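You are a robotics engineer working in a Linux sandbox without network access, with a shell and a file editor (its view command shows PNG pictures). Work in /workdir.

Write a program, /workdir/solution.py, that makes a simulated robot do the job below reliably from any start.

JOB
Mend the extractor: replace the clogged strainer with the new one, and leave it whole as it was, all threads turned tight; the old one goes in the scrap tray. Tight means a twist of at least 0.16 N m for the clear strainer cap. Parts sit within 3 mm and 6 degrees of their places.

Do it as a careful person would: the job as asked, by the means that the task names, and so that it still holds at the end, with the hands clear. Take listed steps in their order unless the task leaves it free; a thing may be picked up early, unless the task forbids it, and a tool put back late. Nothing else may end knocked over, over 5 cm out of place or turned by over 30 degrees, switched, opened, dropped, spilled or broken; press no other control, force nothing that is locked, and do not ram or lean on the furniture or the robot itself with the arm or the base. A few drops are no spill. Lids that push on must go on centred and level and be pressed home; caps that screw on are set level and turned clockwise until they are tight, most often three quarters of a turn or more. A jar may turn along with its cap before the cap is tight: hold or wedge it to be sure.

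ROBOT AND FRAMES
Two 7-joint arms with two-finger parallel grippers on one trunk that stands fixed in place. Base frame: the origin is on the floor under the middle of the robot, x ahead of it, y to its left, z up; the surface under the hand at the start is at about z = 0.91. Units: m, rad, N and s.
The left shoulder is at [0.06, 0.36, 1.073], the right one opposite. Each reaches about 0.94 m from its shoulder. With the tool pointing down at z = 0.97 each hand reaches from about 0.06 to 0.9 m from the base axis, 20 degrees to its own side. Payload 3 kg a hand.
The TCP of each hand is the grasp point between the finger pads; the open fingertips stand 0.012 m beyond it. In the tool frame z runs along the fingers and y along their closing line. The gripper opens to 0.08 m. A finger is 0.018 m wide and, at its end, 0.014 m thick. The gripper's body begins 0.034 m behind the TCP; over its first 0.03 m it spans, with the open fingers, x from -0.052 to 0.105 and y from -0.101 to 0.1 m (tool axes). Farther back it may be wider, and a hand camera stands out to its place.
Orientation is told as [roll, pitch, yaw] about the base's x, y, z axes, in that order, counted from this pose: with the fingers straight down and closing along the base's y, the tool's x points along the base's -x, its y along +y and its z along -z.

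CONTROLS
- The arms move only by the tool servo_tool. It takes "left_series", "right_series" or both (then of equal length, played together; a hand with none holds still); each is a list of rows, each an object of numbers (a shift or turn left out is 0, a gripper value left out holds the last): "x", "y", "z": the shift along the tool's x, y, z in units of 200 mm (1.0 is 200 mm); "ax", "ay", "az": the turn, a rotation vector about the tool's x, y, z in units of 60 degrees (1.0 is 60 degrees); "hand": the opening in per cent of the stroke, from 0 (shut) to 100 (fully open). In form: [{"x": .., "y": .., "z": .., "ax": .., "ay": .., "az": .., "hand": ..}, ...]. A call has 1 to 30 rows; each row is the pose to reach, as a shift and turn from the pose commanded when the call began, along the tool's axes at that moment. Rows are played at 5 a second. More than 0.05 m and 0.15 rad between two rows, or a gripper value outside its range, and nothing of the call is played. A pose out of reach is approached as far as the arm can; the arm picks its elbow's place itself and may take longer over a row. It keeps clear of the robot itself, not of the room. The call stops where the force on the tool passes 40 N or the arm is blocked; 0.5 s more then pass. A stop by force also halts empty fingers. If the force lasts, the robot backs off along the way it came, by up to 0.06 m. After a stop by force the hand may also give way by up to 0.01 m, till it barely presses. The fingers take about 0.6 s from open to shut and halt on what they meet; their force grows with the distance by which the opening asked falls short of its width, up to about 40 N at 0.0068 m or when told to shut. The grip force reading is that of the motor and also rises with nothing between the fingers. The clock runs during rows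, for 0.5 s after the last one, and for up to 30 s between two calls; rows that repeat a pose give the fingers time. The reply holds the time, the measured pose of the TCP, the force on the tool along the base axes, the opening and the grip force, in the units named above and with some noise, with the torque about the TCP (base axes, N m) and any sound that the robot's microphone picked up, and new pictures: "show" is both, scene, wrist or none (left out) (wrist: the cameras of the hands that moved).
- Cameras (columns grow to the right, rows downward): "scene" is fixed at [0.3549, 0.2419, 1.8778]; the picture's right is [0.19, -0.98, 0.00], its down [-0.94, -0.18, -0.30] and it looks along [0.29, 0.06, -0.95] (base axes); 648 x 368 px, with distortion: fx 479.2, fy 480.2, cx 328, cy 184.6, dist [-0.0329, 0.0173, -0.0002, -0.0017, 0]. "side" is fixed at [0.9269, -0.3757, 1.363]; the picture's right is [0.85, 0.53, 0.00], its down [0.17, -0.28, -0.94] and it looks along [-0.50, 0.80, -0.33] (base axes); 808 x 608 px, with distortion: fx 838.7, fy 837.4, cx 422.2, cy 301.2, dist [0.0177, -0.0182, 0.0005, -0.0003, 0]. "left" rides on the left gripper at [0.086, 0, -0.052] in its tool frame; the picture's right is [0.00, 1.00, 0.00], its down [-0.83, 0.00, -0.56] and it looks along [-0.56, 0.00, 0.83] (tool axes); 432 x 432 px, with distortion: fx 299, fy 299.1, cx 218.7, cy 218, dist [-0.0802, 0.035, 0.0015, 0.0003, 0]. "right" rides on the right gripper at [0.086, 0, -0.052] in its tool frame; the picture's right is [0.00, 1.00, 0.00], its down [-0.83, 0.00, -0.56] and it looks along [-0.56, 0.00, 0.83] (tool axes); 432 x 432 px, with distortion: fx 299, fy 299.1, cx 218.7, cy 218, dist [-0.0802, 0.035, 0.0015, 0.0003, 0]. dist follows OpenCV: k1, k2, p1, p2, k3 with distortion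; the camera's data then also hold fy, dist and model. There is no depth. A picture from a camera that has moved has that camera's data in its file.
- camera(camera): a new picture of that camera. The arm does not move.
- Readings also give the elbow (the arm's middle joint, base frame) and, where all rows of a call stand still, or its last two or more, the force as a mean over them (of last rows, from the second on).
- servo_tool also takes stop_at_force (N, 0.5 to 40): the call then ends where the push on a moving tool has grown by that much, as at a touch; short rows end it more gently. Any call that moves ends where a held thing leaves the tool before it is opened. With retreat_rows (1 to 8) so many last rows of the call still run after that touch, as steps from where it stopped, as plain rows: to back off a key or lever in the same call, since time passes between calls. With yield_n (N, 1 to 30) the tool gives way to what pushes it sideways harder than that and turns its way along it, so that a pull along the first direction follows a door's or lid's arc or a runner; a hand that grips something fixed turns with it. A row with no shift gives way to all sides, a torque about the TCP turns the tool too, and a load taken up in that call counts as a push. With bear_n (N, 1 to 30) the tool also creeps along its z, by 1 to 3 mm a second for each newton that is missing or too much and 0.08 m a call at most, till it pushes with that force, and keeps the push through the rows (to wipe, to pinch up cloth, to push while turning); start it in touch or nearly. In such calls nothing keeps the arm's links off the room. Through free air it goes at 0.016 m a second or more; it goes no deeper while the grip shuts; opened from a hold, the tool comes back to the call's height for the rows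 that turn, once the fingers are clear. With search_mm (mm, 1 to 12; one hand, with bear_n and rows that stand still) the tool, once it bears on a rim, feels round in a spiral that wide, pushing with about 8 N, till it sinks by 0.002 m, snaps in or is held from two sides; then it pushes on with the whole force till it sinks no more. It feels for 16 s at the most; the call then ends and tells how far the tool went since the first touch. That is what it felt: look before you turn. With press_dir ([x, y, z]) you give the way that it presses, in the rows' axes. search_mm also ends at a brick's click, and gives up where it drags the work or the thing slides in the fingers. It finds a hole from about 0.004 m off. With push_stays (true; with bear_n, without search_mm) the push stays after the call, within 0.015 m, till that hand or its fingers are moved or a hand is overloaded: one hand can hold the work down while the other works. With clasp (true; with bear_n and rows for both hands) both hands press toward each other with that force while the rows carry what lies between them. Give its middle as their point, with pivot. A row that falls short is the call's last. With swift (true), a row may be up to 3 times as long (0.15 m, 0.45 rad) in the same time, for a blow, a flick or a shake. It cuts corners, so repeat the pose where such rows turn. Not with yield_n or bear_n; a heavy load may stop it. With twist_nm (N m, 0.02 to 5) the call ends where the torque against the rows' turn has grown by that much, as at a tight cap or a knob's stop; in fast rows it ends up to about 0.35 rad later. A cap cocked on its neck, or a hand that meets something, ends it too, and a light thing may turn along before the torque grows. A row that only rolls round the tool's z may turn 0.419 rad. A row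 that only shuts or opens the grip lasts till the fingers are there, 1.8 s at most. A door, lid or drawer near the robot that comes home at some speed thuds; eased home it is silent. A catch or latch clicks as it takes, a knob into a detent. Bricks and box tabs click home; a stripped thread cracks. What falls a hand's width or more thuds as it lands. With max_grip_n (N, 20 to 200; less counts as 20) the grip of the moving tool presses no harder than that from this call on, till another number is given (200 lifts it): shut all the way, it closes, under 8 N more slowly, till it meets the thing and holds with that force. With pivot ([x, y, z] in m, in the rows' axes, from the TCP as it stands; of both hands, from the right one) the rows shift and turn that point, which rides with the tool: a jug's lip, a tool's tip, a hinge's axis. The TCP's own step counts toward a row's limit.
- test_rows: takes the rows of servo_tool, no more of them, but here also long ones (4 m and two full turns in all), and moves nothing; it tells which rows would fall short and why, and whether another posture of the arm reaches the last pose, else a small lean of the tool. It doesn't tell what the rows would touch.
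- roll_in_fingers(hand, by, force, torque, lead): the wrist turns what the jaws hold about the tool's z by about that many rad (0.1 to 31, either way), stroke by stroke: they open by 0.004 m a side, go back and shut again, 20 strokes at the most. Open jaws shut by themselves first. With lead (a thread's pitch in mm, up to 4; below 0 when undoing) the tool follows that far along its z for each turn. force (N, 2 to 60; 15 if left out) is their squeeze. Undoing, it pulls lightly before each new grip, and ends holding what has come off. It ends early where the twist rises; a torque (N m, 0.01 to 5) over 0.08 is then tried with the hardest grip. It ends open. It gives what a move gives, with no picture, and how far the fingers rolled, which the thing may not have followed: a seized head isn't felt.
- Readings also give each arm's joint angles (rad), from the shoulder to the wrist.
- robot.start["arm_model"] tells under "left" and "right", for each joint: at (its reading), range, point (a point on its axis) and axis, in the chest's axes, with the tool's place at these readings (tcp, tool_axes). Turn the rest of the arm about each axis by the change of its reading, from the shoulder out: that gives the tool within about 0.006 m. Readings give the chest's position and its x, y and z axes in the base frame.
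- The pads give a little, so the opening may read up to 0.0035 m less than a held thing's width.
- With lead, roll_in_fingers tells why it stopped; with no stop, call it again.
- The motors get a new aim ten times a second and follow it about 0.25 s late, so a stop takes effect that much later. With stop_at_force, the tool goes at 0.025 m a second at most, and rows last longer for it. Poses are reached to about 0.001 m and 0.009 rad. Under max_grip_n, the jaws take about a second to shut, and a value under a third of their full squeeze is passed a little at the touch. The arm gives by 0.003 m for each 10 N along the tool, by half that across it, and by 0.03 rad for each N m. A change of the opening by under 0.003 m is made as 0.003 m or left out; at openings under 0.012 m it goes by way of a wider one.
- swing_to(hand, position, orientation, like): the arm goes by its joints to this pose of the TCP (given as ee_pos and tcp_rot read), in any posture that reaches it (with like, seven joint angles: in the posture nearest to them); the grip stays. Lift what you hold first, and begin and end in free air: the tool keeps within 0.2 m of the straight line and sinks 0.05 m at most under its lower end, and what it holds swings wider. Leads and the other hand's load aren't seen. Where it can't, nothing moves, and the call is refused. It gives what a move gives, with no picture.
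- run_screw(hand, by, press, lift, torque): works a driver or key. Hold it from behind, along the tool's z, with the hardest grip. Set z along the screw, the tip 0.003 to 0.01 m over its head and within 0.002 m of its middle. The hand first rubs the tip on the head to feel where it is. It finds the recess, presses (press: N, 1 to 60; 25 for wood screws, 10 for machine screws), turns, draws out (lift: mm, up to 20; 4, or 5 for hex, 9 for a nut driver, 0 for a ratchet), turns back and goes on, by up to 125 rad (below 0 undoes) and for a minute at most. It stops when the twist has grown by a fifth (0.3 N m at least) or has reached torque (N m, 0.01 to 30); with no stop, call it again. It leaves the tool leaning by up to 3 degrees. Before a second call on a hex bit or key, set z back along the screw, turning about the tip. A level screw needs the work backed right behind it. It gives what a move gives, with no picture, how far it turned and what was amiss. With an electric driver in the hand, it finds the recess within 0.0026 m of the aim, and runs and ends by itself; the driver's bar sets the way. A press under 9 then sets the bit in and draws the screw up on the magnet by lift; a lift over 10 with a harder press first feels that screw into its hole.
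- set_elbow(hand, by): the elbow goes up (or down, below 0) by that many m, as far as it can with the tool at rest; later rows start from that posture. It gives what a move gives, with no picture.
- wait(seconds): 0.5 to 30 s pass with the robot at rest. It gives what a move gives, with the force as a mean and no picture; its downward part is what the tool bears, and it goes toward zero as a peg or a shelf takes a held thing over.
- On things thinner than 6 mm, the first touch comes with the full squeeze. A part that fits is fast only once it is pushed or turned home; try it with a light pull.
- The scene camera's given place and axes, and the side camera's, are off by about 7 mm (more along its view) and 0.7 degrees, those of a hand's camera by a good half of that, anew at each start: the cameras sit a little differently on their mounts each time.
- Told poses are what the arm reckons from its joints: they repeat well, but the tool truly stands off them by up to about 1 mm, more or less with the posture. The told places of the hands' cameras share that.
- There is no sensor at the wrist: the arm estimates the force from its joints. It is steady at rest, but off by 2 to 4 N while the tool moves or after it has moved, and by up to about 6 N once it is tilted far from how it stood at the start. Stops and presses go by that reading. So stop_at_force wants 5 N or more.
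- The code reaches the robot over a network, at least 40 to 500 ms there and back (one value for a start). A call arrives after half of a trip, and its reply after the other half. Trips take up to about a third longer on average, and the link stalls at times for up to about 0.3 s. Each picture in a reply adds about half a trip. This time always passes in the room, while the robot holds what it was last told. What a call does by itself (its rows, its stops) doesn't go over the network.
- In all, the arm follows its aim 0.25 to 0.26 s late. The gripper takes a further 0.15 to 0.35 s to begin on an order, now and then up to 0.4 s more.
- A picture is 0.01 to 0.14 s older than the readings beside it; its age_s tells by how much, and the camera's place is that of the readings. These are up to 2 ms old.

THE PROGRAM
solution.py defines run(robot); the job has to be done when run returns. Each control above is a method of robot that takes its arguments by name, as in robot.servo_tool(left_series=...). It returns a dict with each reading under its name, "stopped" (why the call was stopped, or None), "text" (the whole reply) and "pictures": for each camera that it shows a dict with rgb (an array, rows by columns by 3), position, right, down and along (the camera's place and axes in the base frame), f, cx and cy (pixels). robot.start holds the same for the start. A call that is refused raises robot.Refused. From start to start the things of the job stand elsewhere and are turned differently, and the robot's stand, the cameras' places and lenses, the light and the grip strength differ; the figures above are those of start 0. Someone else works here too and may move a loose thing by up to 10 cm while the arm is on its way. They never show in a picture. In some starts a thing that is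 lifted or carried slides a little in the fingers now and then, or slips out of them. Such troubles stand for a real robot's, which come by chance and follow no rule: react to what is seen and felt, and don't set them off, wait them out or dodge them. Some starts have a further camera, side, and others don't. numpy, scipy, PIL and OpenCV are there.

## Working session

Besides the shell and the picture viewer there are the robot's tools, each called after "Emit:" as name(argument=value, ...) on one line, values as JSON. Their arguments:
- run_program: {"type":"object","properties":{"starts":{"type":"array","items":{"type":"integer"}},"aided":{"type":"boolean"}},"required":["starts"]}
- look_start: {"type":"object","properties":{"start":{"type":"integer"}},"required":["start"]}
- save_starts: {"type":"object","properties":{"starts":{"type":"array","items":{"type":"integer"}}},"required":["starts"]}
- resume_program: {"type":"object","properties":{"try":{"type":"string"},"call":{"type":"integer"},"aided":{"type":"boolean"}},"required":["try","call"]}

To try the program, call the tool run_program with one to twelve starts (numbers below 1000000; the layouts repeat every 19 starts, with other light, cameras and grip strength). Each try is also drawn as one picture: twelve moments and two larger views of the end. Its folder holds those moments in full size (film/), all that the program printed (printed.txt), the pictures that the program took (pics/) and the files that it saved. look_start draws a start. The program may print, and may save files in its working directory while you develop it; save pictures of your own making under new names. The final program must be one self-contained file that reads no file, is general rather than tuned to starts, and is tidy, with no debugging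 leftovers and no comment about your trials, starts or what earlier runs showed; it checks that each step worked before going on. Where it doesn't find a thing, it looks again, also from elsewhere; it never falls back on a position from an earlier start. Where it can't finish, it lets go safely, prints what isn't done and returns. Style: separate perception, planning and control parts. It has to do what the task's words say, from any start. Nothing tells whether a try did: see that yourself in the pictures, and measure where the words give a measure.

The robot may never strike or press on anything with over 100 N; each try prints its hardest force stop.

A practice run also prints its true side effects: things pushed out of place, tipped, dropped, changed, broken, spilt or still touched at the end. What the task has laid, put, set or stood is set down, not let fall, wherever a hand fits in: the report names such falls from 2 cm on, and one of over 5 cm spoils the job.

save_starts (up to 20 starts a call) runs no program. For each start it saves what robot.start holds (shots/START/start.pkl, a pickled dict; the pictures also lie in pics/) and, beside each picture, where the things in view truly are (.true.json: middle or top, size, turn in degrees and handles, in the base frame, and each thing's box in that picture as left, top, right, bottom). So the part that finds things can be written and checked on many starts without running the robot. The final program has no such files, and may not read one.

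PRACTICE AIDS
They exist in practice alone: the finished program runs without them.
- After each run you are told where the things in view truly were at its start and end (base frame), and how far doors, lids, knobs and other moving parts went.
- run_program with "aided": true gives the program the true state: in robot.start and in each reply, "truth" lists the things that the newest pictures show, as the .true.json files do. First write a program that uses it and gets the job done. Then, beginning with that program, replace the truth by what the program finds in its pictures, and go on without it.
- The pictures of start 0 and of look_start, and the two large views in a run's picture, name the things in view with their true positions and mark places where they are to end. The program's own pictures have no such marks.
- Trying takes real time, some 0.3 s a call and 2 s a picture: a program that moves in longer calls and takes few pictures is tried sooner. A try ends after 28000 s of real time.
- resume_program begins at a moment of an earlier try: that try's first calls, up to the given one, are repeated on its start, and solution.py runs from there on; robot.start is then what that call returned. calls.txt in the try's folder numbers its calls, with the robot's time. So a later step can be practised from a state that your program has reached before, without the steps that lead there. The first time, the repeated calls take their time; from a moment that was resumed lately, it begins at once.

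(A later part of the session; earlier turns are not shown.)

```bash
cd /workdir && cat src/p9_job.py
```

```text
# ---------------------------------------------------------------------------------------------------------
# The job
# ---------------------------------------------------------------------------------------------------------

class Scout:
    """Takes pictures and keeps the scene up to date."""

    def __init__(self, robot, hand):
        self.robot, self.hand, self.arm, self.scene = robot, hand, hand.arm, hand.scene

    def look_from(self, pose):
        self.hand.travel(pose, None if self.hand.part else FULL_OPENING)
        return self.arm.look()

    def views_from(self, poses):
        return (self.look_from(pose) for pose in poses if self.arm.reaches(self.hand.route_to(pose)))

    def look_round(self, target):
        return list(self.views_from(viewpoints_round(self.scene, target)))

    def overviews(self):
        return self.views_from(overview_poses(self.scene))

    def scene_view(self):
        return View(self.robot.camera(camera="scene")["pictures"]["scene"])

    def spot_extractor(self):
        """Finds the extractor roughly, first from afar and then from nearer."""
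        views = chain([self.scene_view()], self.views_from(SCOUTING_POSES))
        found = next(filter(None, (find_extractor(view, self.scene.counter) for view in views)), None)
        if found:
            self.scene.wall = found.xy[1] + WALL_DISTANCE
            view = self.look_from(viewpoint(at_height(found.xy, self.scene.counter + DECK), 0.27, 0.0, 0.15))
            found = find_extractor(view, self.scene.counter)
        if not found:
            raise Setback("the extractor was not found")
        return found.xy

    def survey(self):
        """Calibrates the hand's camera on the closed extractor, and finds the things of the job."""
        scene = self.scene
        neck = self.spot_extractor()
        views = [self.look_from(pose.shifted(at_height(neck, scene.counter))) for pose in CALIBRATION_POSES]
        mount_error, closed = calibrate_mount(views, neck, scene.counter)
        if closed.score < 0.65:
            raise Setback("the cap was not seen well enough")
        self.arm.mount_error = mount_error
        neck, scene.counter = closed.placement.centre[:2], closed.placement.centre[2] - CLOSED.height / 2 - DECK
        scene.extractor, scene.wall = turn_extractor(views, neck, scene.counter), neck[1] + WALL_DISTANCE
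        scene.parts = {CAP: scene.on_neck(CAP, CAP_SEAT), OLD: scene.on_neck(OLD, DECK)}
        scene.lost = {NEW: at_height(neck, scene.counter)}
        views = list(islice(self.overviews(), 2))
        self.locate_tray(*views)
        sightings = chain.from_iterable(search_part([view], NEW, scene, neck, 0.42, upright=True) for view in views)
        clear = next((sighting for sighting in sightings if sighting.score > MIN_CLEAR_SCORE), None)
        if clear:
            scene.note(NEW, clear.placement)
        else:
            self.find(NEW)
        scene.bare = bare_counter(views, neck, scene.counter)

    def locate_tray(self, *views):
        """Finds the tray, in these views if they show it. Gives how far it is from where it was thought to be."""
        views = chain(views, self.overviews())
        found = next(filter(None, (find_tray(view, self.scene.counter) for view in views)), None)
        if not found:
            raise Setback("the scrap tray was not found")
        before, self.scene.tray = self.scene.tray or found, found
        return np.linalg.norm(found.xy - before.xy)

    def locate_extractor(self):
        for view in self.overviews():
            found = find_extractor(view, self.scene.counter)
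            if found:
                self.scene.move_extractor(found)
                flange = self.scene.on_neck(FLANGE, DECK)
                views = self.look_round(flange.centre)
                sighting = fit_near(views, FLANGE, flange, reach=0.024) if views else None
                if sighting and sighting.likely:
                    self.scene.move_extractor(turn_extractor(views, sighting.placement.centre[:2], self.scene.counter))
                    return
        raise Setback("the extractor was not found")

    def check_neck(self, view):
        """Measures the neck's place anew. A held cap hides much of it, so then small changes don't count."""
        sighting = fit_near([view], FLANGE, self.scene.on_neck(FLANGE, DECK))
        if not sighting.likely:
            self.locate_extractor()
            raise Setback("the extractor was not where it had been")
        if self.hand.part is not CAP or self.scene.off_neck(sighting.placement) > 0.0035:
            self.scene.move_extractor(replace(self.scene.extractor, xy=sighting.placement.centre[:2]))

    def confirm(self, part, view):
        """Checks that a part is where it is thought to be. Gives the small shift that was found."""
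        expected = self.scene.parts[part]
        sighting = fit_near([view], part, expected)
        if not sighting.likely:
            self.scene.lose_track(part)
            raise Setback(f"the {part.name} is not where it was")
        self.scene.parts[part] = sighting.placement
        return sighting.placement.centre - expected.centre

    def check_cap_seated(self):
        seated = self.scene.on_neck(CAP, CAP_SEAT)
        views = self.look_round(seated.centre)
        sighting = fit_freely(views, CAP, seated) if views else Sighting(0.0, seated)
        height = sighting.placement.centre[2] - seated.centre[2]
        if not sighting.likely or height > 0.002 or sighting.placement.tilt > 0.1:
            raise Setback("the cap is not down on its seat")

    def inspect(self, part, around):
        """Looks for a part near a place from three sides. Tells whether it is there."""
        for _ in range(2):
            views = self.look_round(at_height(around[:2], self.scene.level(around[:2]) + part.radius))
            sightings = search_part(views, part, self.scene, around, 0.11)
            if not sightings:
                return False
            placement = sightings[0].placement
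            if np.linalg.norm(placement.centre[:2] - around[:2]) < 0.05:
                self.scene.note(part, placement)
                return True
            around = placement.centre
        return False

    def find(self, part):
        """Looks for a part where it was last seen, then wherever an overview suggests it."""
        scene, tried = self.scene, []
        for view in self.overviews():
            extractor = find_extractor(view, scene.counter) if not tried else None
            if extractor and np.linalg.norm(extractor.xy - scene.extractor.xy) > 0.015:
                self.locate_extractor()
            scene.tray = find_tray(view, scene.counter) or scene.tray
            for lead in self.leads(part, view):
                if all(np.linalg.norm(lead[:2] - other[:2]) > 0.04 for other in tried):
                    tried.append(lead)
                    if self.inspect(part, lead):
                        return
        raise Missing(f"the {part.name} was not found")

    def leads(self, part, view):
        yield self.scene.lost[part]
        sightings = search_part([view], part, self.scene, self.scene.extractor.xy - [0, 0.15], 0.42)
        places = (sighting.placement.centre for sighting in sightings)
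        yield from islice((place for place in places if self.scene.may_hold_part(place[:2])), 3)


class Job:
    """The steps of the repair. Each can be begun again after a setback."""

    def __init__(self, robot):
        self.scene, self.arm, self.other_arm = Scene(), Arm(robot, "left"), Arm(robot, "right")
        self.hand = Hand(self.arm, self.scene)
        self.scout = Scout(robot, self.hand)

    def choose_grasp(self, options):
        """The best pose that the arm reaches and its opening, or None."""
        for poses, opening in options:
            goal = self.hand.first_reached(poses)
            if goal:
                return goal, opening
        return None

    def reach_round(self, part, goal, opening):
        """Brings the open fingers round a part, looking on the way whether it is still there."""
        for height in (0.075, APPROACH):
            self.hand.travel(goal.shifted(height * UP), opening)
            goal = goal.shifted(self.scout.confirm(part, self.arm.look()))
        self.arm.settle(goal.shifted(APPROACH * UP))
        if self.arm.feel_toward(goal, force=8):
            self.scene.lose_track(part)
            raise Setback(f"something is in the way at the {part.name}")
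        self.arm.settle(goal)
        expected = self.scene.parts[part]
        if np.linalg.norm(self.scout.confirm(part, self.arm.look())) > 0.006:
            raise Setback(f"the {part.name} has moved")
        self.scene.parts[part] = expected

    def shift_clear(self, part):
        """Takes a part that lies near something in any way, and lays it down in the open."""
        lying = abs(self.scene.parts[part].axis[2]) < 0.25
        grasp = self.choose_grasp(makeshift_grasps(self.scene, part)) if lying else None
        goals = clear_poses(self.scene, part, grasp[0]) if grasp else []
        if not goals:
            self.scene.lose_track(part)
            raise OutOfGrasp(f"the fingers can't get round the {part.name}")
        self.reach_round(part, *grasp)
        self.hand.shift(part, goals[0])

    def take(self, part):
        if self.hand.part is part:
            return
        if part in self.scene.lost:
            self.scout.find(part)
        grasp = self.choose_grasp(grasps(self.scene, part))
        if not grasp:
            self.shift_clear(part)
            raise Setback(f"the {part.name} had to be moved clear")
        self.reach_round(part, *grasp)
        self.hand.grip(part)
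        if self.hand.on_thread:
            self.hand.unscrew()
        self.hand.lift()

    def choose_set_down(self, spots):
        goal = self.hand.first_reached(set_down_poses(self.scene, self.hand.part, self.hand.hold, spots))
        if not goal:
            raise Setback(f"there is no room to set the {self.hand.part.name} down")
        return goal

    def set_down(self, spots):
        """Sets the held part down on one of the spots. Gives a view of it."""
        part = self.hand.part
        if self.hand.lower(self.choose_set_down(spots)) > 0.007:
            xy, room = self.scene.bare
            self.scene.bare = xy, np.minimum(room, np.linalg.norm(xy - self.hand.load.centre[:2], axis=1) - 0.03)
            raise Setback(f"something is under the {part.name}")
        self.hand.release()
        self.scene.parts[part] = settled(self.scene, part, self.scene.parts[part])
        view = self.arm.look()
        self.scout.confirm(part, view)
        return view

    def put_aside(self):
        if self.hand.part:
            self.set_down(free_spots(self.scene, self.hand.part))

    def bring_over_neck(self, part, foot, yaw):
        """Takes a part and holds it over the neck. Gives the pose that puts its foot at that height there."""
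        self.take(part)
        if self.hand.holds_straight:
            self.hand.travel(self.hand.hold.pose_for(self.scene.on_neck(part, foot + 0.06).centre, yaw))
            self.scout.check_neck(self.hand.check_hold())
        if not self.hand.holds_straight:
            self.put_aside()
            self.scene.lose_track(part)
            raise Setback(f"the {part.name} has to be taken anew")
        return self.hand.hold.pose_for(self.scene.on_neck(part, foot).centre, yaw)

    def take_cap_off(self):
        self.take(CAP)
        self.put_aside()

    def discard_old_strainer(self):
        try:
            self.take(OLD)
        except OutOfGrasp:
            if not self.scene.in_tray(self.scene.lost[OLD][:2]):
                raise
            del self.scene.lost[OLD]
            return
        for _ in range(3):
            self.hand.travel(self.choose_set_down([self.scene.tray.xy]).shifted(0.044 * UP))
            if self.scout.locate_tray(self.hand.check_hold()) < 0.02:
                break
        self.scout.locate_tray(self.set_down([self.scene.tray.xy]))
        if not self.scene.in_tray(self.scene.parts[OLD].centre[:2]):
            raise Setback("the clogged strainer is not in the tray")

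    def insert_new_strainer(self):
        if self.hand.lower(self.bring_over_neck(NEW, DECK, EASY_YAW)) > 0.004:
            self.hand.feel_for_opening()
            self.arm.feel_toward(self.arm.pose.shifted((DECK - 0.005 - self.hand.foot_height) * UP))
        if self.hand.foot_height > DECK + 0.005:
            raise Setback("the new strainer did not go into the neck")
        self.hand.release()
        self.scene.parts[NEW] = self.scene.on_neck(NEW, DECK)
        if np.linalg.norm(self.scout.confirm(NEW, self.arm.look())) > 0.004:
            raise Setback("the new strainer is not seated")

    def screw_cap_on(self):
        if self.hand.lower(self.bring_over_neck(CAP, CAP_SEAT + THREAD_START, STROKE[1])) > 0.004:
            self.hand.feel_for_opening()
        self.hand.start_thread()
        self.hand.tighten()
        self.hand.release()
        self.scout.check_cap_seated()

    def prepare(self):
        self.other_arm.move([RIGHT_HAND_ASIDE])
        self.scout.survey()

    def withdraw(self):
        if self.hand.part:
            self.hand.let_go_below()
        self.hand.rise_clear()

    def recover(self, setback):
        self.hand.recover()
        if isinstance(setback, Bump) and self.scene.extractor:
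            with suppress(Setback):
                self.hand.rise_clear()
                self.scout.locate_extractor()

    def persist(self, step, patience):
        """Tells whether the step could be done."""
        while patience > 0:
            try:
                step()
                return True
            except Setback as setback:
                print(f"Setback: {setback}.")
                patience -= setback.weight
                self.recover(setback)
        return False

    def run(self):
        steps = [("finding the things", self.prepare, 3), ("taking the cap off", self.take_cap_off, 10),
                 ("putting the clogged strainer in the tray", self.discard_old_strainer, 10),
                 ("putting the new strainer in", self.insert_new_strainer, 12),
                 ("screwing the cap on", self.screw_cap_on, 12)]
        while steps and self.persist(*steps[0][1:]):
            steps.pop(0)
        self.persist(self.put_aside, 3)
        self.persist(self.withdraw, 3)
        print("Not done: " + "; ".join(step[0] for step in steps) + "." if steps else "The extractor is mended.")


def run(robot):
    Job(robot).run()
```

```bash
cd /workdir && cat src/p8_hand.py && cat dev/x_res318.py dev/x_elb.py dev/trace.py dev/x_drop.py
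```

```text
CARRY_GUARD = 12             # N, the push at which a carry stops
STROKE = (-1.2, 1.5)         # the yaws between which the cap is turned
THREAD_START = 0.008         # of the cap over its seat, where the thread begins
REGRIP_OPENING = CAP.width + 0.016
STOP_TWIST = 0.35            # N m, the rise that ends a stroke
NIP_TWIST = 0.6              # the reading up to which the cap is then turned on
TIGHT_TWIST = 0.35           # what it has to hold, a good deal more than the 0.16 asked for


class Hand:
    """Moves the gripper through the scene, takes hold of parts, sets them down and turns the cap."""

    def __init__(self, arm, scene):
        self.arm, self.scene = arm, scene
        self.part = self.hold = None

    @property
    def load(self):
        return self.hold.placement(self.arm.pose)

    @property
    def holds_straight(self):
        return abs(self.hold.lean) < 0.15 and abs(self.hold.x) < 0.008

    @property
    def on_thread(self):
        return (self.part is CAP and self.scene.off_neck(self.load) < 0.005 and self.load.tilt < 0.12
                and self.foot_height < NECK_TOP + 0.002)

    @property
    def foot_height(self):
        return self.load.centre[2] - self.part.height / 2 - self.scene.counter

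    def points(self, opening=None):
        points = hand_points(opening or self.arm.opening)
        return np.vstack([points, load_points(self.part, self.hold)]) if self.part else points

    def route_to(self, goal, opening=None):
        return route(self.scene, self.arm.pose, goal, self.points(opening))

    def travel(self, goal, opening=None):
        """Goes to a pose. A load is carried low, and stops at a light touch."""
        if self.part:
            self.arm.move_far(sagged(self.scene, self.route_to(goal), self.points()), stop_at_force=CARRY_GUARD)
        else:
            self.arm.move_far(self.route_to(goal, opening), opening)

    def rise_clear(self):
        self.arm.move([self.arm.pose.at_level(max(self.arm.pose.position[2], self.scene.counter + 0.22))])

    def first_reached(self, poses):
        return next((pose for pose in poses[:14]
                     if self.arm.reaches(self.route_to(pose.shifted(APPROACH * UP)) + [pose])), None)

    def close_on(self, part, play=0.005):
        opening = self.arm.opening
        self.arm.set_fingers(0.0, max_grip_n=part.grip_force)
        self.arm.set_fingers(0.0)
        if not -0.005 < self.arm.opening - part.width < play:
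            self.arm.set_fingers(opening)
            raise Setback(f"the fingers did not close on the {part.name}")

    def grip(self, part, play=0.005):
        self.close_on(part, play)
        self.part, self.hold = part, Hold.of(self.scene.parts.pop(part), self.arm.pose)

    def release(self):
        """Lets go of a part that rests on something, and rises clear of it."""
        part, placement, level = self.part, self.load, self.arm.pose.position[2]
        self.arm.set_fingers(self.arm.opening + OPENING_PLAY[0])
        self.scene.parts[part] = placement
        self.part = self.hold = None
        if abs(placement.axis[2]) > 0.7 and self.scene.off_neck(placement) > 0.01:
            self.strip_off(part, level - 0.016)
        self.arm.move([self.arm.pose.at_level(level + 0.055)])

    def strip_off(self, part, level):
        """Frees a standing part that has clung to an opening finger: pushes the finger down along it, and away."""
        for _ in range(3):
            pose, side = self.arm.pose, self.arm.pose.axes[:, 1]
            sighting = fit_near([self.arm.look()], part, self.scene.parts[part], reach=0.016)
            drag = (sighting.placement.centre - pose.position) @ side
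            if not sighting.likely or abs(drag) < 0.008:
                return
            self.scene.parts[part] = sighting.placement
            pressed = pose.at_level(level)
            self.arm.play(through([pose, pressed, pressed.shifted(drag * side)], 0.002), stop_at_force=35)

    def check_grip(self):
        if self.part and self.arm.opening < self.part.radius:
            part = self.part
            self.scene.lost[part] = self.load.centre
            self.part = self.hold = None
            self.arm.set_fingers(opening_for(part))
            raise Setback(f"the {part.name} has slipped out of the fingers")

    def check_hold(self):
        """Looks whether the part is still in the fingers, and whether it has slid. Gives the view."""
        view, pose = self.arm.look(), self.arm.pose
        sighting = fit_held(view, self.part, pose, self.hold)
        if sighting.score < MIN_HELD_SCORE:
            self.arm.wait(1.0)
        elif hold_differs(self.part, self.hold, Hold.of(sighting.placement, pose)):
            self.hold = Hold.of(sighting.placement, pose)
        self.check_grip()
        return view

    def lift(self):
        start = self.arm.pose
        if self.arm.feel_toward(start.shifted(0.012 * UP), force=14):
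            self.arm.play([self.arm.pose.at_level(start.position[2])])
            raise Setback(f"the {self.part.name} did not come free")
        self.arm.move([start.shifted(APPROACH * UP)], stop_at_force=CARRY_GUARD)
        self.check_grip()

    def lower(self, goal):
        """Brings the load down to where the goal puts it. Gives how far over that place it came to rest."""
        centre, tilt = self.hold.placement(goal).centre, goal.pitch - self.hold.lean
        self.travel(goal.shifted(APPROACH * UP))
        self.check_hold()
        goal = self.hold.pose_for(centre, goal.yaw, tilt)
        self.arm.settle(goal.shifted(APPROACH * UP))
        for _ in range(2):
            self.arm.feel_toward(goal.shifted(-0.012 * UP))
            self.check_grip()
            if self.load.centre[2] - centre[2] < 0.004:
                break
        return self.load.centre[2] - centre[2]

    def shift(self, part, goal):
        """Carries a part by a makeshift grasp until the tool is over the goal, and lays it down there."""
        self.grip(part, play=FULL_OPENING)
        try:
            self.lift()
            self.travel(goal.shifted(APPROACH * UP))
        finally:
            if self.part:
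                self.let_go_below()
                self.scene.lose_track(part)

    def feel_for_opening(self):
        self.arm.play([self.arm.pose] * 5, bear_n=4, search_mm=4)
        self.check_grip()

    def turn_cap(self, angle, turn, **options):
        """Each call starts from where the cap holds the hand, so that the arm doesn't drag the extractor."""
        calls = int(np.ceil(abs(angle) / (turn * ROWS_PER_CALL)))
        for _ in range(calls):
            stopped = self.arm.play(orbit(self.arm.pose, self.load.centre[:2], angle / calls, turn), **options)
            if stopped:
                return stopped
        return None

    def regrip_cap(self, xy, yaw):
        """Opens a little, turns back round the cap and takes it anew, straight and centred."""
        centre = at_height(xy, self.load.centre[2])
        self.arm.set_fingers(REGRIP_OPENING)
        self.hold = Hold(0.0, CAP.height / 2 - GRIP_DEPTH, 0.0)
        goal = self.hold.pose_for(centre, yaw)
        self.arm.move([goal])
        self.arm.settle(goal)
        self.close_on(CAP)

    def cap_is_free(self):
        """Pulls lightly: the hand follows a free cap, and is held back by one that is on its thread."""
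        start = self.arm.pose
        self.arm.play([start.shifted(0.003 * UP)] * 2)
        if self.arm.pose.position[2] - start.position[2] > 0.0022:
            return True
        self.arm.play([self.arm.pose.shifted(-0.003 * UP)])
        return False

    def unscrew(self):
        xy = self.load.centre[:2]
        for _ in range(10):
            if self.cap_is_free():
                return
            self.regrip_cap(xy, STROKE[0])
            if self.turn_cap(STROKE[1] - STROKE[0], 0.11):
                raise Setback("the cap does not turn")
        raise Setback("the cap does not come off")

    def start_thread(self):
        self.turn_cap(STROKE[0] - self.arm.pose.yaw, 0.11, bear_n=5)
        if self.foot_height > CAP_SEAT + THREAD_START + 0.003:
            raise Setback("the cap has not found its thread")

    def tighten(self):
        for _ in range(14):
            self.regrip_cap(self.scene.extractor.xy, STROKE[1])
            if self.turn_cap(STROKE[0] - STROKE[1], 0.04, twist_nm=STOP_TWIST) and self.nip_up() > TIGHT_TWIST:
                return
        raise Setback("the cap does not get tight")

    def nip_up(self):
        """Turns on in tiny steps and lets go. Gives the twist that the cap held: the reading drifts while the arm
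        moves, so only its drop at letting go counts."""
        for _ in range(32):
            self.turn_cap(-0.01, 0.01)
            if self.arm.twist > NIP_TWIST:
                break
        loaded = self.arm.twist
        self.arm.set_fingers(REGRIP_OPENING)
        return loaded - self.arm.twist

    def recover(self):
        """After a setback: notes a loss, and lets go of a cap that may be on its thread."""
        self.arm.wait(1.5)
        with suppress(Setback):
            self.check_grip()
            if self.on_thread:
                self.release()

    def let_go_below(self):
        """Sets the load down on whatever lies under it."""
        self.arm.feel_toward(self.arm.pose.at_level(self.scene.counter))
        self.release()
def prepare_test(robot, job):
    sc = job.scene
    job.arm.mount_error = np.array([-0.0005, 0.0028, -0.0038, -0.0059, -0.0031, -0.0107])
    sc.counter = .9106; sc.extractor = Footprint(np.array([0.7297, 0.3917]), 1.56); sc.wall = .3917 + .168
    sc.tray = Footprint(np.array([0.6762, 0.2356]), 1.899)
    sc.bare = pickle.load(open('/workdir/runs/020_start318/bare.pkl', 'rb'))[0]
    sc.parts = {CAP: Placement(np.array([.8091, .2778, .9356]), UP), OLD: Placement(np.array([.6716, .2333, .9426]), UP)}
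    sc.lost = {NEW: np.array([.627, .343, .924])}
    job.prepare = job.take_cap_off = job.discard_old_strainer = lambda: None
def run(robot):
    job = STATE['job'] = Job(robot); h = job.hand; a = job.arm; sc = job.scene
    sc.counter = .91; sc.wall = .56; sc.extractor = Footprint(np.array([.73, .392]), 1.57); sc.tray = Footprint(np.array([.716, .255]), 2.02)
    h.travel(Pose(np.array([.545, .431, 1.037]), .3, -.5), .08)
    print(np.array(ELB), brief(a.pose))
import sys, time, traceback, pickle, functools
np.set_printoptions(precision=4, suppress=True, linewidth=200)
LOG = open('log.txt', 'w', buffering=1)
STATE = {}; ELB = []
def note(*a): print('%6.1f' % STATE['job'].arm.readings.get('clock', 0), *a, file=LOG)
def brief(v):
    if isinstance(v, Sighting): return 'S(%.2f %s tilt %.0f az %.0f)' % (v.score, v.placement.centre, np.degrees(v.placement.tilt), np.degrees(v.placement.azimuth))
    if isinstance(v, Pose): return 'P(%s y%.2f p%.2f)' % (v.position, v.yaw, v.pitch)
    if isinstance(v, Part): return v.name
    if isinstance(v, View): return 'view'
    if isinstance(v, (list, tuple)): return '[%d: %s]' % (len(v), ' '.join(brief(x) for x in v[:2]))
    if isinstance(v, float): return '%.4f' % v
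    return str(v)[:90] if isinstance(v, (np.ndarray, str, bool, int, Footprint)) or v is None else ''
def traced(f, name, extra=None):
    @functools.wraps(f)
    def g(*a, **k):
        t = time.time()
        try: r = f(*a, **k)
        except Setback as e:
            note(name, 'SETBACK', e); raise
        note(name, ' '.join(brief(x) for x in a if isinstance(x, Part)), '->', brief(r), extra(a[0]) if extra else '', '(%.0fs)' % (time.time() - t)); return r
    return g
def hs(h):
    a = h.arm
    return '| %s w %.4f F %s Tz %.2f %s' % (brief(a.pose), a.opening, a.reading('contact_force').round(1), a.reading('ft_torque')[2], 'hold %.4f %.4f %.3f foot %.4f' % (h.hold.x, h.hold.z, h.hold.lean, h.foot_height) if h.part else '')
for n in ('find_extractor', 'set_down_poses', 'find_tray', 'fit_near', 'fit_held', 'fit_freely', 'search_part', 'calibrate_mount', 'turn_extractor', 'free_spots'):
    globals()[n] = traced(globals()[n], n)
for n in ('first_reached', 'grip', 'release', 'check_hold', 'lift', 'lower', 'feel_for_opening', 'cap_is_free', 'start_thread', 'nip_up', 'regrip_cap', 'recover', 'shift', 'let_go_below'):
    setattr(Hand, n, traced(getattr(Hand, n), n, hs))
_play = Arm.play
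def play(self, poses, opening=None, **k):
    r = _play(self, poses, opening, **k)
    if self.side == 'left': ELB.append(np.r_[self.reading('elbow')[1] - STATE['job'].scene.wall, self.reading('joint angles')[[0, 2, 6]]])
    heard = [l for l in self.readings['text'].split('\n') if l.startswith('heard')]
    if r or heard: note('  stop', r, heard, brief(self.pose), self.reading('contact_force'))
    if len(poses) == 1 and STATE['job'].hand.part is CAP and abs(self.pose.position[2] - 1.035) < .004: print('%.2f' % self.reading('ft_torque')[2], end=' ', file=LOG)
    return r
Arm.play = play
def run(robot):
    job = STATE['job'] = Job(robot)
    if 'prepare_test' in globals(): prepare_test(robot, job)
    t = time.time()
    try: job.run()
    except Exception:
        traceback.print_exc(file=LOG); print(traceback.format_exc()[-600:])
    note('elbow-wall, j1, j3, j7: min', np.nanmin(np.where(np.isfinite(ELB), ELB, np.nan), 0), 'max', np.max(ELB, 0))
    if job.scene.bare: pickle.dump((job.scene.bare, job.scene.extractor.xy, job.scene.tray.xy), open('bare.pkl', 'wb'))
    note('end', '%.0fs real' % (time.time() - t))
def prepare_test(robot, job):
    rng = np.random.default_rng(int(robot.start['pictures']['left']['rgb'].astype(np.int64).sum()))
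    cases = CASES if 'CASES' in globals() else [0, 1, 2, 3]
    plan = {int(k): float(rng.choice([0, .05, .1, .15, .25, .45, .65])) for k in rng.choice(cases, min(2, len(cases)), replace=False)}
    moved = [None, 'new', 'tray', 'ex0', 'ex1', 'ex2', 'ex3'][rng.integers(7)] if 'MOVED' in globals() else None
    if moved: plan = dict(list(plan.items())[:1])
    print('PLAN', plan, moved)
    stage = {'k': -1}
    def shift():
        a = rng.uniform(0, 6.28); d = rng.uniform(.04, .08) * np.array([np.cos(a), -abs(np.sin(a)) if moved[:2] == 'ex' else np.sin(a)])
        note('FORCED BELIEF', moved, d); return d
    for k, n in enumerate(['take_cap_off', 'discard_old_strainer', 'insert_new_strainer', 'screw_cap_on']):
        def wrap(f, k):
            def g():
                sc = job.scene
                if stage['k'] != k:
                    if moved == 'new' and k == 2: sc.parts[NEW].centre[:2] += shift()
                    if moved == 'tray' and k == 1: sc.tray = Footprint(sc.tray.xy + shift(), sc.tray.yaw)
                    if moved == 'ex%d' % k: sc.move_extractor(Footprint(sc.extractor.xy + shift(), sc.extractor.yaw))
                stage['k'] = k; return f()
            return g
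        setattr(job, n, wrap(getattr(job, n), k))
    travel = job.hand.travel
    def forced(goal, opening=None):
        h = job.hand
        if h.part and stage['k'] in plan:
            share = plan.pop(stage['k'])
            poses = through([h.arm.pose] + sagged(job.scene, h.route_to(goal), h.points()), .005, .045); n = int(round(share * len(poses)))
            if n: h.arm.play(poses[:n])
            rest = poses[n:n + 3] if share else []
            rest = rest + [(rest or [h.arm.pose])[-1]] * 2
            h.arm.play(rest, h.part.width + .007)
            note('FORCED DROP', h.part.name, share, brief(h.arm.pose))
            h.arm.set_fingers(0.0)
            raise Setback('forced drop')
        return travel(goal, opening)
    job.hand.travel = forced
```

```bash
cd /workdir && cat src/p0_head.py src/p3_scene.py
```

```text
"""Replaces the extractor's clogged strainer with the new one and screws the clear cap back on."""
from contextlib import suppress
from dataclasses import dataclass, field, replace
from itertools import chain, combinations, islice, product

import cv2
import numpy as np
from scipy import ndimage
from scipy.optimize import least_squares
from scipy.spatial.transform import Rotation

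# ---------------------------------------------------------------------------------------------------------
# Sizes (m) and geometry
# ---------------------------------------------------------------------------------------------------------

COUNTER_HEIGHT = 0.91
DECK = 0.075                 # over the counter: the extractor's top, on which the strainer stands
CAP_SEAT = 0.085             # the rim of the tight cap
NECK_TOP = 0.101
TANK_TOP = 0.108
TRAY_FLOOR = 0.004
TRAY_RIM = 0.025
TRAY_HALF = np.array([0.055, 0.045])
BODY_MIDDLE, BODY_HALF = 0.043, np.array([0.085, 0.060])      # from the neck's axis toward the tank
TANK_MIDDLE, TANK_HALF = 0.083, np.array([0.037, 0.051])
WALL_DISTANCE = 0.168        # from the neck's axis: the extractor's far end and a little more
THREAD_LEAD = 0.004 / (2 * np.pi)
UP = np.array([0.0, 0.0, 1.0])


def unit(vectors):
    return vectors / np.maximum(np.linalg.norm(vectors, axis=-1, keepdims=True), 1e-12)


def lattice(*ranges):
    return np.stack(np.meshgrid(*ranges, indexing="ij"), -1).reshape(-1, len(ranges))


def span(half, step):
    count = int(round(half / step))
    return np.arange(-count, count + 1) * step


def at_height(xy, height):
    return np.concatenate([xy, np.broadcast_to(np.asarray(height)[..., None], xy.shape[:-1] + (1,))], -1)


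def heading(angle):
    return np.stack([np.cos(angle), np.sin(angle), np.zeros_like(angle)], -1)


def angle_between(a, b):
    return float(np.arccos(np.clip(a @ b, -1, 1)))


def wrapped(angle):
    return (angle + np.pi) % (2 * np.pi) - np.pi


@dataclass
class Footprint:
    """Where a flat-bottomed thing stands on the counter, and how it is turned."""
    xy: np.ndarray
    yaw: float

    def to_base(self, local):
        c, s = np.cos(self.yaw), np.sin(self.yaw)
        return self.xy + np.asarray(local) @ np.array([[c, s], [-s, c]])

    def to_local(self, xy):
        c, s = np.cos(self.yaw), np.sin(self.yaw)
        return (xy - self.xy) @ np.array([[c, -s], [s, c]])


@dataclass
class Placement:
    """A round part's middle and the direction from its foot to its top."""
    centre: np.ndarray
    axis: np.ndarray

    @property
    def tilt(self):
        return angle_between(self.axis, UP)

    @property
    def azimuth(self):
        return np.arctan2(self.axis[1], self.axis[0])


@dataclass
class Pose:
    """The tool's place and orientation. At zero angles the fingers point down."""
    position: np.ndarray
    yaw: float = 0.0
    pitch: float = 0.0
    roll: float = 0.0

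    @property
    def axes(self):
        return Rotation.from_euler("xyz", [self.roll, self.pitch, self.yaw]).as_matrix() * [-1, 1, -1]

    def shifted(self, shift):
        return replace(self, position=self.position + shift)

    def at_level(self, height):
        return self.shifted((height - self.position[2]) * UP)

    def to_base(self, points):
        return self.position + points @ self.axes.T

    def toward(self, goal, share):
        return Pose(*(mine + share * (other - mine) for mine, other in zip(vars(self).values(), vars(goal).values())))


@dataclass
class Hold:
    """A part's middle between the fingers, and how far its top leans toward the camera, in the tool's frame."""
    x: float
    z: float
    lean: float

    def placement(self, pose):
        return Placement(pose.to_base([self.x, 0, self.z]), pose.axes @ [np.sin(self.lean), 0, -np.cos(self.lean)])

    def pose_for(self, centre, yaw, tilt=0.0):
        """The tool's pose that puts the part's middle there, with its top tilted toward the yaw's heading."""
        pose = Pose(np.zeros(3), yaw, wrapped(self.lean + tilt))
        return pose.shifted(centre - self.placement(pose).centre)

    @staticmethod
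    def of(placement, pose):
        centre, axis = (placement.centre - pose.position) @ pose.axes, placement.axis @ pose.axes
        return Hold(centre[0], centre[2], np.arctan2(axis[0], -axis[2]))


@dataclass
class Scene:
    """What is known of the workplace."""
    counter: float = COUNTER_HEIGHT
    wall: float = np.inf             # the y that nothing may pass, left of the extractor
    extractor: Footprint = None      # origin on the neck's axis, x toward the tank
    tray: Footprint = None
    parts: dict = field(default_factory=dict)           # placements of the parts whose place is known
    lost: dict = field(default_factory=dict)            # where the parts that are being sought were last seen
    bare: tuple = None               # bare points of the counter, and the bare radius round each

    def on_neck(self, part, foot):
        """A part upright on the neck's axis, with its foot that high over the counter."""
        return Placement(at_height(self.extractor.xy, self.counter + foot + part.height / 2), UP)

    def level(self, xy):
        """The height on which a thing would rest there."""
        local = self.extractor.to_local(xy)
        height = DECK * (np.abs(local - [BODY_MIDDLE, 0]) < BODY_HALF).all(-1)
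        height = np.where((np.abs(local - [TANK_MIDDLE, 0]) < TANK_HALF).all(-1), TANK_TOP, height)
        return self.counter + np.where(self.in_tray(xy), TRAY_FLOOR, height)

    def in_tray(self, xy):
        return (np.abs(self.tray.to_local(xy)) < TRAY_HALF).all(-1)

    def may_hold_part(self, xy):
        """Whether a part may have come to rest there: by the things of the job, or where the counter was bare."""
        if not self.bare or min(np.linalg.norm(xy - thing.xy) for thing in (self.extractor, self.tray)) < 0.18:
            return True
        points, room = self.bare
        return (room - np.linalg.norm(points - xy, axis=1)).max() > 0.02

    def off_neck(self, placement):
        return np.linalg.norm(placement.centre[:2] - self.extractor.xy)

    def lose_track(self, part):
        self.lost[part] = self.parts.pop(part).centre

    def note(self, part, placement):
        self.lost.pop(part, None)
        self.parts[part] = placement

    def move_extractor(self, footprint):
        """Takes a new place for the extractor, and for the parts in or on its neck."""
        for part, placement in self.parts.items():
            if self.off_neck(placement) < 0.01:
                self.parts[part] = replace(placement, centre=at_height(footprint.xy, placement.centre[2]))
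        self.extractor = footprint
MIN_EXTRACTOR_SCORE = 0.35
MIN_TRAY_SCORE = 0.6


def channels(view):
    return cv2.split(cv2.GaussianBlur(view.rgb.astype(np.float32), (0, 0), 1.0))


def teal_mask(view):
    red, green, blue = channels(view)
    return ((green + blue > 2.9 * red + 10) & (blue > 0.85 * green) & (blue < 1.55 * green)).astype(np.float32)


def red_mask(view):
    red, green, blue = channels(view)
    return ((red > 1.75 * green + 5) & (red > 1.75 * blue + 5)).astype(np.float32)


def rectangle_border(half, step):
    along, across = span(half[0], step), span(half[1], step)
    return np.vstack([lattice(along, [-half[1], half[1]]), lattice([-half[0], half[0]], across)])


def extractor_pattern():
    """Groups of points that are teal (+) or not (-); of a point at several heights one must be not."""
    deck = lattice(np.arange(-0.036, 0.041, 0.0126), span(0.054, 0.012))
    deck = deck[np.linalg.norm(deck, axis=1) > 0.031]
    flange = 0.021 * heading(np.arange(0, 6.2, 0.4))[:, :2]
    lid = lattice(span(0.028, 0.028), span(0.042, 0.021)) + [TANK_MIDDLE, 0]
    around = rectangle_border(BODY_HALF + 0.006, 0.015) + [BODY_MIDDLE, 0]
    beside_tank = lattice(TANK_MIDDLE + span(0.03, 0.01), [-0.058, 0.058])
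    return ((1.0, deck, [DECK]), (0.4, beside_tank, [DECK - 0.006]), (-0.35, flange, [DECK + 0.008]),
            (-0.3, lid, [TANK_TOP]), (-0.6, around, [0.005, DECK]))


def tray_pattern():
    rim = np.vstack([rectangle_border(TRAY_HALF - 0.005, 0.012), lattice(span(0.03, 0.03), span(0.025, 0.025))])
    return (1.0, rim, [TRAY_RIM]), (-1.0, rectangle_border(TRAY_HALF + 0.004, 0.012), [0.0, TRAY_RIM])


def match_pattern(view, mask, pattern, poses, counter):
    """Scores rows of x, y, yaw by how well the pattern's points agree with the mask."""
    score = np.zeros(len(poses))
    c, s = np.cos(poses[:, 2:]), np.sin(poses[:, 2:])
    for weight, points, heights in pattern:
        xy = np.stack([poses[:, :1] + c * points[:, 0] - s * points[:, 1],
                       poses[:, 1:2] + s * points[:, 0] + c * points[:, 1]], -1)
        values = []
        for height in heights:
            pixels = view.project(at_height(xy, counter + height))
            values.append(np.where(view.shows(pixels), sample(mask, pixels), 0.5))
        score += weight * np.min(values, 0).mean(1)
    return score


def find_footprint(view, mask, pattern, counter, height, turn):
    """The best match of a pattern near the mask's biggest patches: (score, Footprint or None)."""
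    _, _, stats, middles = cv2.connectedComponentsWithStats(
        cv2.morphologyEx(mask.astype(np.uint8), cv2.MORPH_CLOSE, np.ones((7, 7))))
    mask = cv2.GaussianBlur(mask, (0, 0), 1.5)
    best = (0.0, None)
    for label in 1 + np.argsort(-stats[1:, cv2.CC_STAT_AREA])[:3]:
        middle = view.on_level(middles[label], counter + height)[0]
        area = stats[label, cv2.CC_STAT_AREA] * (np.linalg.norm(middle - view.position) / view.focal[0]) ** 2
        if not 0.0015 < area < 0.06 or middle[0] < 0.1 or np.linalg.norm(middle[:2]) > 1.3:
            continue
        poses = lattice(span(0.08, 0.01), span(0.08, 0.01), np.arange(0, turn, 0.2)) + [*middle[:2], 0]
        for step in (0.004, 0.0015, None):
            scores = match_pattern(view, mask, pattern, poses, counter)
            pose = poses[scores.argmax()]
            if step:
                poses = pose + lattice(span(3 * step, step), span(3 * step, step), span(54 * step, 18 * step))
        if scores.max() > best[0]:
            best = (scores.max(), Footprint(pose[:2], pose[2]))
    return best


def find_extractor(view, counter):
    """The extractor's footprint, or None. One view may mistake the side on which the tank stands."""
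    score, found = find_footprint(view, teal_mask(view), extractor_pattern(), counter, 0.055, 2 * np.pi)
    return found if score > MIN_EXTRACTOR_SCORE else None


def turn_extractor(views, neck, counter):
    """The footprint round a known neck that agrees best with all the views."""
    poses = lattice(neck[:1], neck[1:], np.arange(0, 2 * np.pi, 0.01))
    scores = sum(match_pattern(view, cv2.GaussianBlur(teal_mask(view), (0, 0), 3), extractor_pattern(), poses, counter)
                 for view in views)
    return Footprint(neck, poses[scores.argmax(), 2])


def find_tray(view, counter):
    score, found = find_footprint(view, red_mask(view), tray_pattern(), counter, 0.015, np.pi)
    return found if score > MIN_TRAY_SCORE else None


def counter_mask(view):
    """The biggest smooth grey patch in the picture."""
    gx, gy = gradients(view, 2.0)
    red, green, blue = (np.log(channel + 5) for channel in channels(view))
    grey = (np.abs(red - green - 0.05) < 0.2) & (np.abs(green - blue - 0.04) < 0.2)
    smooth = (grey & ((gx * gx + gy * gy).sum(-1) < 0.085 ** 2)).astype(np.uint8)
    count, labels, stats, _ = cv2.connectedComponentsWithStats(cv2.erode(smooth, np.ones((5, 5))), connectivity=4)
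    if count < 2:
        return smooth
    patch = labels == 1 + stats[1:, cv2.CC_STAT_AREA].argmax()
    return cv2.dilate(patch.astype(np.uint8), np.ones((5, 5)))


def bare_counter(views, around, counter):
    """Points of the counter that the overviews show bare, and the bare radius round each."""
    step = 0.004
    offsets = span(0.45, step)
    points = at_height(lattice(offsets, offsets) + around, counter)
    bare = np.zeros(len(points), bool)
    for view in views:
        pixels = view.project(points)
        bare |= view.shows(pixels) & (sample(counter_mask(view).astype(np.float32), pixels) > 0.5)
    specks, _ = ndimage.label(~bare.reshape(len(offsets), -1))
    bare = (np.bincount(specks.ravel()) < 8)[specks] | (specks == 0)
    room = ndimage.distance_transform_edt(bare).ravel() * step
    return points[room > 0, :2], room[room > 0]
```

```bash
cd /workdir && ls runs | tail -12 && sed -n 190,206p runs/035_start411/calls.txt | cut -c1-160 && grep -n "FORCED\|SETBACK" runs/035_start411/log.txt | cut -c1-200 | head -20
```

```text
031_start402
032_start402
033_start402
034_start402
035_start411
035_start412
035_start413
035_start414
035_start415
035_start416
036_start415
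037_start415
190 428.4 s servo_tool
191 428.8 s camera
192 431.5 s wait
193 432.8 s servo_tool
194 434.1 s servo_tool
195 439.3 s servo_tool
196 441.6 s servo_tool
197 443.1 s servo_tool
198 443.6 s camera
199 446.3 s wait
200 446.8 s test_rows
201 451.6 s servo_tool
202 452.0 s camera
203 452.9 s test_rows
204 457.5 s servo_tool
205 457.9 s camera
206 458.5 s test_rows
64: 309.3 FORCED DROP new strainer 0.45 P([0.3556 0.4846 1.0611] y0.20 p-0.09)
```

```bash
cd /workdir && sed -n 60,110p runs/035_start411/log.txt | cut -c1-210; cat runs/035_start411/printed.txt | head -30
```

```text
 292.7 fit_near new strainer -> S(0.87 [0.3096 0.4811 0.9381] tilt 0 az -19)  (0s)
 297.6 grip new strainer -> None | P([0.3099 0.4805 0.9548] y0.20 p-0.10) w 0.0266 F [-1.5 -2.1  1.8] Tz 0.15 hold 0.0022 0.0165 -0.090 foot -0.0003 (3s)
 302.0 lift  -> None | P([0.3093 0.4806 0.9893] y0.20 p-0.10) w 0.0266 F [-1.9 -0.9 -0.7] Tz 0.04 hold 0.0022 0.0165 -0.090 foot 0.0342 (4s)
 309.3   stop None ['heard: thud'] P([0.3556 0.4846 1.0611] y0.20 p-0.09) [-1.3 -1.2 -0.4]
 309.3 FORCED DROP new strainer 0.45 P([0.3556 0.4846 1.0611] y0.20 p-0.09)
 316.3 recover  -> None | P([0.3556 0.4845 1.0611] y0.19 p-0.09) w 0.0513 F [-1.2 -1.2 -0.2] Tz 0.08  (2s)
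 319.0   elbow [-1.347 -1.141  0.805] -> [-0.565 -0.799  0.152] [-0.0759  0.2591  1.352 ]
 322.8 find_extractor  -> Footprint(xy=array([0.4303, 0.4922]), yaw=np.float64(1.5730000000000002))  (0s)
 322.8 find_tray  -> Footprint(xy=array([0.3104, 0.3367]), yaw=np.float64(0.373))  (0s)
 338.1   elbow [-1.204 -1.473  0.78 ] -> [-1.204 -1.473  0.78 ] [0.0031 0.051  1.1618]
 342.6 search_part new strainer -> [2: S(0.74 [0.2572 0.4746 0.9231] tilt 90 az -173) S(0.71 [0.2568 0.4746 0.9229] tilt 90 az 7)]  (16s)
 357.4   elbow [-1.515 -1.442  0.885] -> [-1.21  -1.131  0.78 ] [0.0219 0.0951 1.26  ]
 367.5 search_part new strainer -> [3: S(0.81 [0.2577 0.4751 0.923 ] tilt 90 az -173) S(0.77 [0.2576 0.4751 0.9229] tilt 90 az 7)]  (7s)
 367.5 first_reached  -> P([0.2408 0.4731 0.9269] y0.12 p0.30) | P([0.2634 0.4493 1.0378] y1.80 p-0.01) w 0.0802 F [-1.5 -2.2  0.4] Tz 0.10  (6s)
 379.2   elbow [-1.297 -1.518  0.749] -> [-0.831 -1.236  0.4  ] [-0.1011  0.1361  1.249 ]
 385.1 fit_near new strainer -> S(0.85 [0.2579 0.4749 0.9229] tilt 90 az -173)  (0s)
 387.7 fit_near new strainer -> S(0.87 [0.2586 0.4753 0.9224] tilt 91 az -173)  (0s)
 398.1 fit_near new strainer -> S(0.84 [0.2585 0.4748 0.9232] tilt 91 az -173)  (0s)
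 402.8 grip new strainer -> None | P([0.2413 0.4738 0.9264] y0.12 p0.30) w 0.0258 F [ 0.3 -0.9  0.7] Tz 0.01 hold -0.0177 -0.0013 1.891 foot -0.0160 (3s)
 407.1 lift  -> None | P([0.2417 0.4732 0.9609] y0.12 p0.30) w 0.0258 F [-0.3 -1.6 -1.3] Tz -0.13 hold -0.0177 -0.0013 1.891 foot 0.0185 (4s)
 407.1 free_spots new strainer -> [8: [0.5574 0.3958] [0.5934 0.4358]]  (0s)
 407.1 set_down_poses new strainer -> [17: P([0.5405 0.3924 0.9282] y0.20 p0.32) P([0.5402 0.3975 0.9282] y-0.10 p0.32)]  (0s)
 407.1 first_reached  -> P([0.5405 0.3924 0.9282] y0.20 p0.32) | P([0.2417 0.4732 0.9609] y0.12 p0.30) w 0.0258 F [-0.3 -1.6 -1.3] Tz -0.13 hold -0.0177 -0.0013 1.891 foot 0.0185 (1s)
 409.4   elbow [ 0.117 -0.946 -0.668] -> [-0.197 -0.82  -0.321] [-0.1192  0.3511  1.346 ]
 428.4 fit_held new strainer -> S(0.27 [0.5571 0.3961 0.9584] tilt 90 az -168)  (1s)
 431.5 check_hold  -> view | P([0.54   0.3932 0.9616] y0.21 p0.32) w 0.0258 F [-0.7 -0.8  0. ] Tz 0.01 hold -0.0177 -0.0013 1.891 foot 0.0188 (3s)
 439.3   stop stopped in row 21 (left hand): the force on the tool changed by as much as was asked; the commanded pose now lies on the row's line, as far along as the tool got [] P([0.5405 0.3926 0.9265] y0.20 
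 439.3 lower  -> -0.0018 | P([0.5405 0.3926 0.9265] y0.20 p0.32) w 0.0258 F [-0.9 -0.3  1.1] Tz 0.18 hold -0.0177 -0.0013 1.891 foot -0.0163 (29s)
 443.1 release  -> None | P([0.5401 0.3923 0.9823] y0.20 p0.32) w 0.0498 F [-0.2 -1.8  0.6] Tz 0.07  (2s)
 443.1 fit_near new strainer -> S(0.88 [0.557  0.3956 0.9226] tilt 90 az -169)  (0s)
 446.3 recover  -> None | P([0.5401 0.3923 0.982 ] y0.20 p0.32) w 0.0498 F [-0.5 -1.8  0.6] Tz 0.08  (1s)
 451.6 find_extractor  -> Footprint(xy=array([0.43  , 0.4899]), yaw=np.float64(1.555))  (0s)
 451.6 find_tray  -> Footprint(xy=array([0.3102, 0.3369]), yaw=np.float64(0.4))  (0s)
 469.2 search_part new strainer -> [2: S(0.84 [0.5566 0.3955 0.9236] tilt 90 az -169) S(0.79 [0.5565 0.3955 0.9236] tilt 90 az 11)]  (14s)
 469.2 first_reached  -> P([0.5399 0.3923 0.9276] y0.19 p0.10) | P([0.5639 0.3703 1.0383] y1.80 p-0.00) w 0.0798 F [-2.  -1.   0.1] Tz 0.10  (4s)
 484.6 fit_near new strainer -> S(0.87 [0.5574 0.3955 0.9222] tilt 90 az -169)  (0s)
 487.3 fit_near new strainer -> S(0.90 [0.5578 0.3957 0.923 ] tilt 92 az -169)  (0s)
 497.8 fit_near new strainer -> S(0.89 [0.558  0.3955 0.9232] tilt 92 az -169)  (0s)
 502.5 grip new strainer -> None | P([0.5406 0.3925 0.927 ] y0.19 p0.10) w 0.0258 F [-1.4 -1.7  0.7] Tz 0.00 hold -0.0178 0.0022 1.696 foot -0.0154 (3s)
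 506.9 lift  -> None | P([0.5405 0.3925 0.9611] y0.19 p0.10) w 0.0258 F [-1.8 -1.8  0.6] Tz -0.02 hold -0.0178 0.0022 1.696 foot 0.0187 (3s)
 506.9 free_spots new strainer -> [8: [0.5574 0.3958] [0.5934 0.4358]]  (0s)
 506.9 set_down_poses new strainer -> [17: P([0.54   0.3941 0.9284] y0.10 p0.13) P([0.5773 0.429  0.9284] y0.40 p0.13)]  (0s)
 506.9 first_reached  -> P([0.54   0.3941 0.9284] y0.10 p0.13) | P([0.5405 0.3925 0.9611] y0.19 p0.10) w 0.0258 F [-1.8 -1.8  0.6] Tz -0.02 hold -0.0178 0.0022 1.696 foot 0.0187 (0s)
 509.2 fit_held new strainer -> S(0.31 [0.5583 0.3962 0.9585] tilt 90 az -174)  (1s)
 509.2 check_hold  -> view | P([0.5404 0.3946 0.963 ] y0.10 p0.13) w 0.0258 F [-1.3 -2.1 -0.7] Tz -0.01 hold -0.0178 0.0022 1.696 foot 0.0201 (1s)
 517.8   stop stopped in row 19 (left hand): the force on the tool changed by as much as was asked; the commanded pose now lies on the row's line, as far along as the tool got [] P([0.54   0.394  0.9275] y0.10 
 517.8 lower  -> -0.0008 | P([0.54   0.394  0.9275] y0.10 p0.12) w 0.0258 F [-2.  -0.5 -0.6] Tz 0.07 hold -0.0178 0.0022 1.696 foot -0.0153 (9s)
 521.3 release  -> None | P([0.5405 0.3944 0.9828] y0.10 p0.12) w 0.0498 F [-2.  -1.  -0.1] Tz -0.06  (2s)
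 521.3 fit_near new strainer -> S(0.90 [0.5571 0.3955 0.9227] tilt 92 az -174)  (0s)
 524.5 recover  -> None | P([0.5405 0.3944 0.9825] y0.10 p0.12) w 0.0498 F [-2.  -0.8 -0.2] Tz -0.05  (1s)
 529.8 find_extractor  -> Footprint(xy=array([0.4304, 0.4921]), yaw=np.float64(1.5730000000000002))  (0s)
PLAN {3: 0.15, 2: 0.45} None
Setback: forced drop.
Setback: the new strainer has to be taken anew.
Setback: the new strainer has to be taken anew.
Setback: the new strainer is not where it was.
Setback: the new strainer has to be taken anew.
Setback: the new strainer has to be taken anew.
Setback: the new strainer has to be taken anew.
Setback: the new strainer has to be taken anew.
Setback: the new strainer has to be taken anew.
Setback: the new strainer has to be taken anew.
Setback: the new strainer has to be taken anew.
Setback: the new strainer has to be taken anew.
Not done: putting the new strainer in; screwing the cap on.
```

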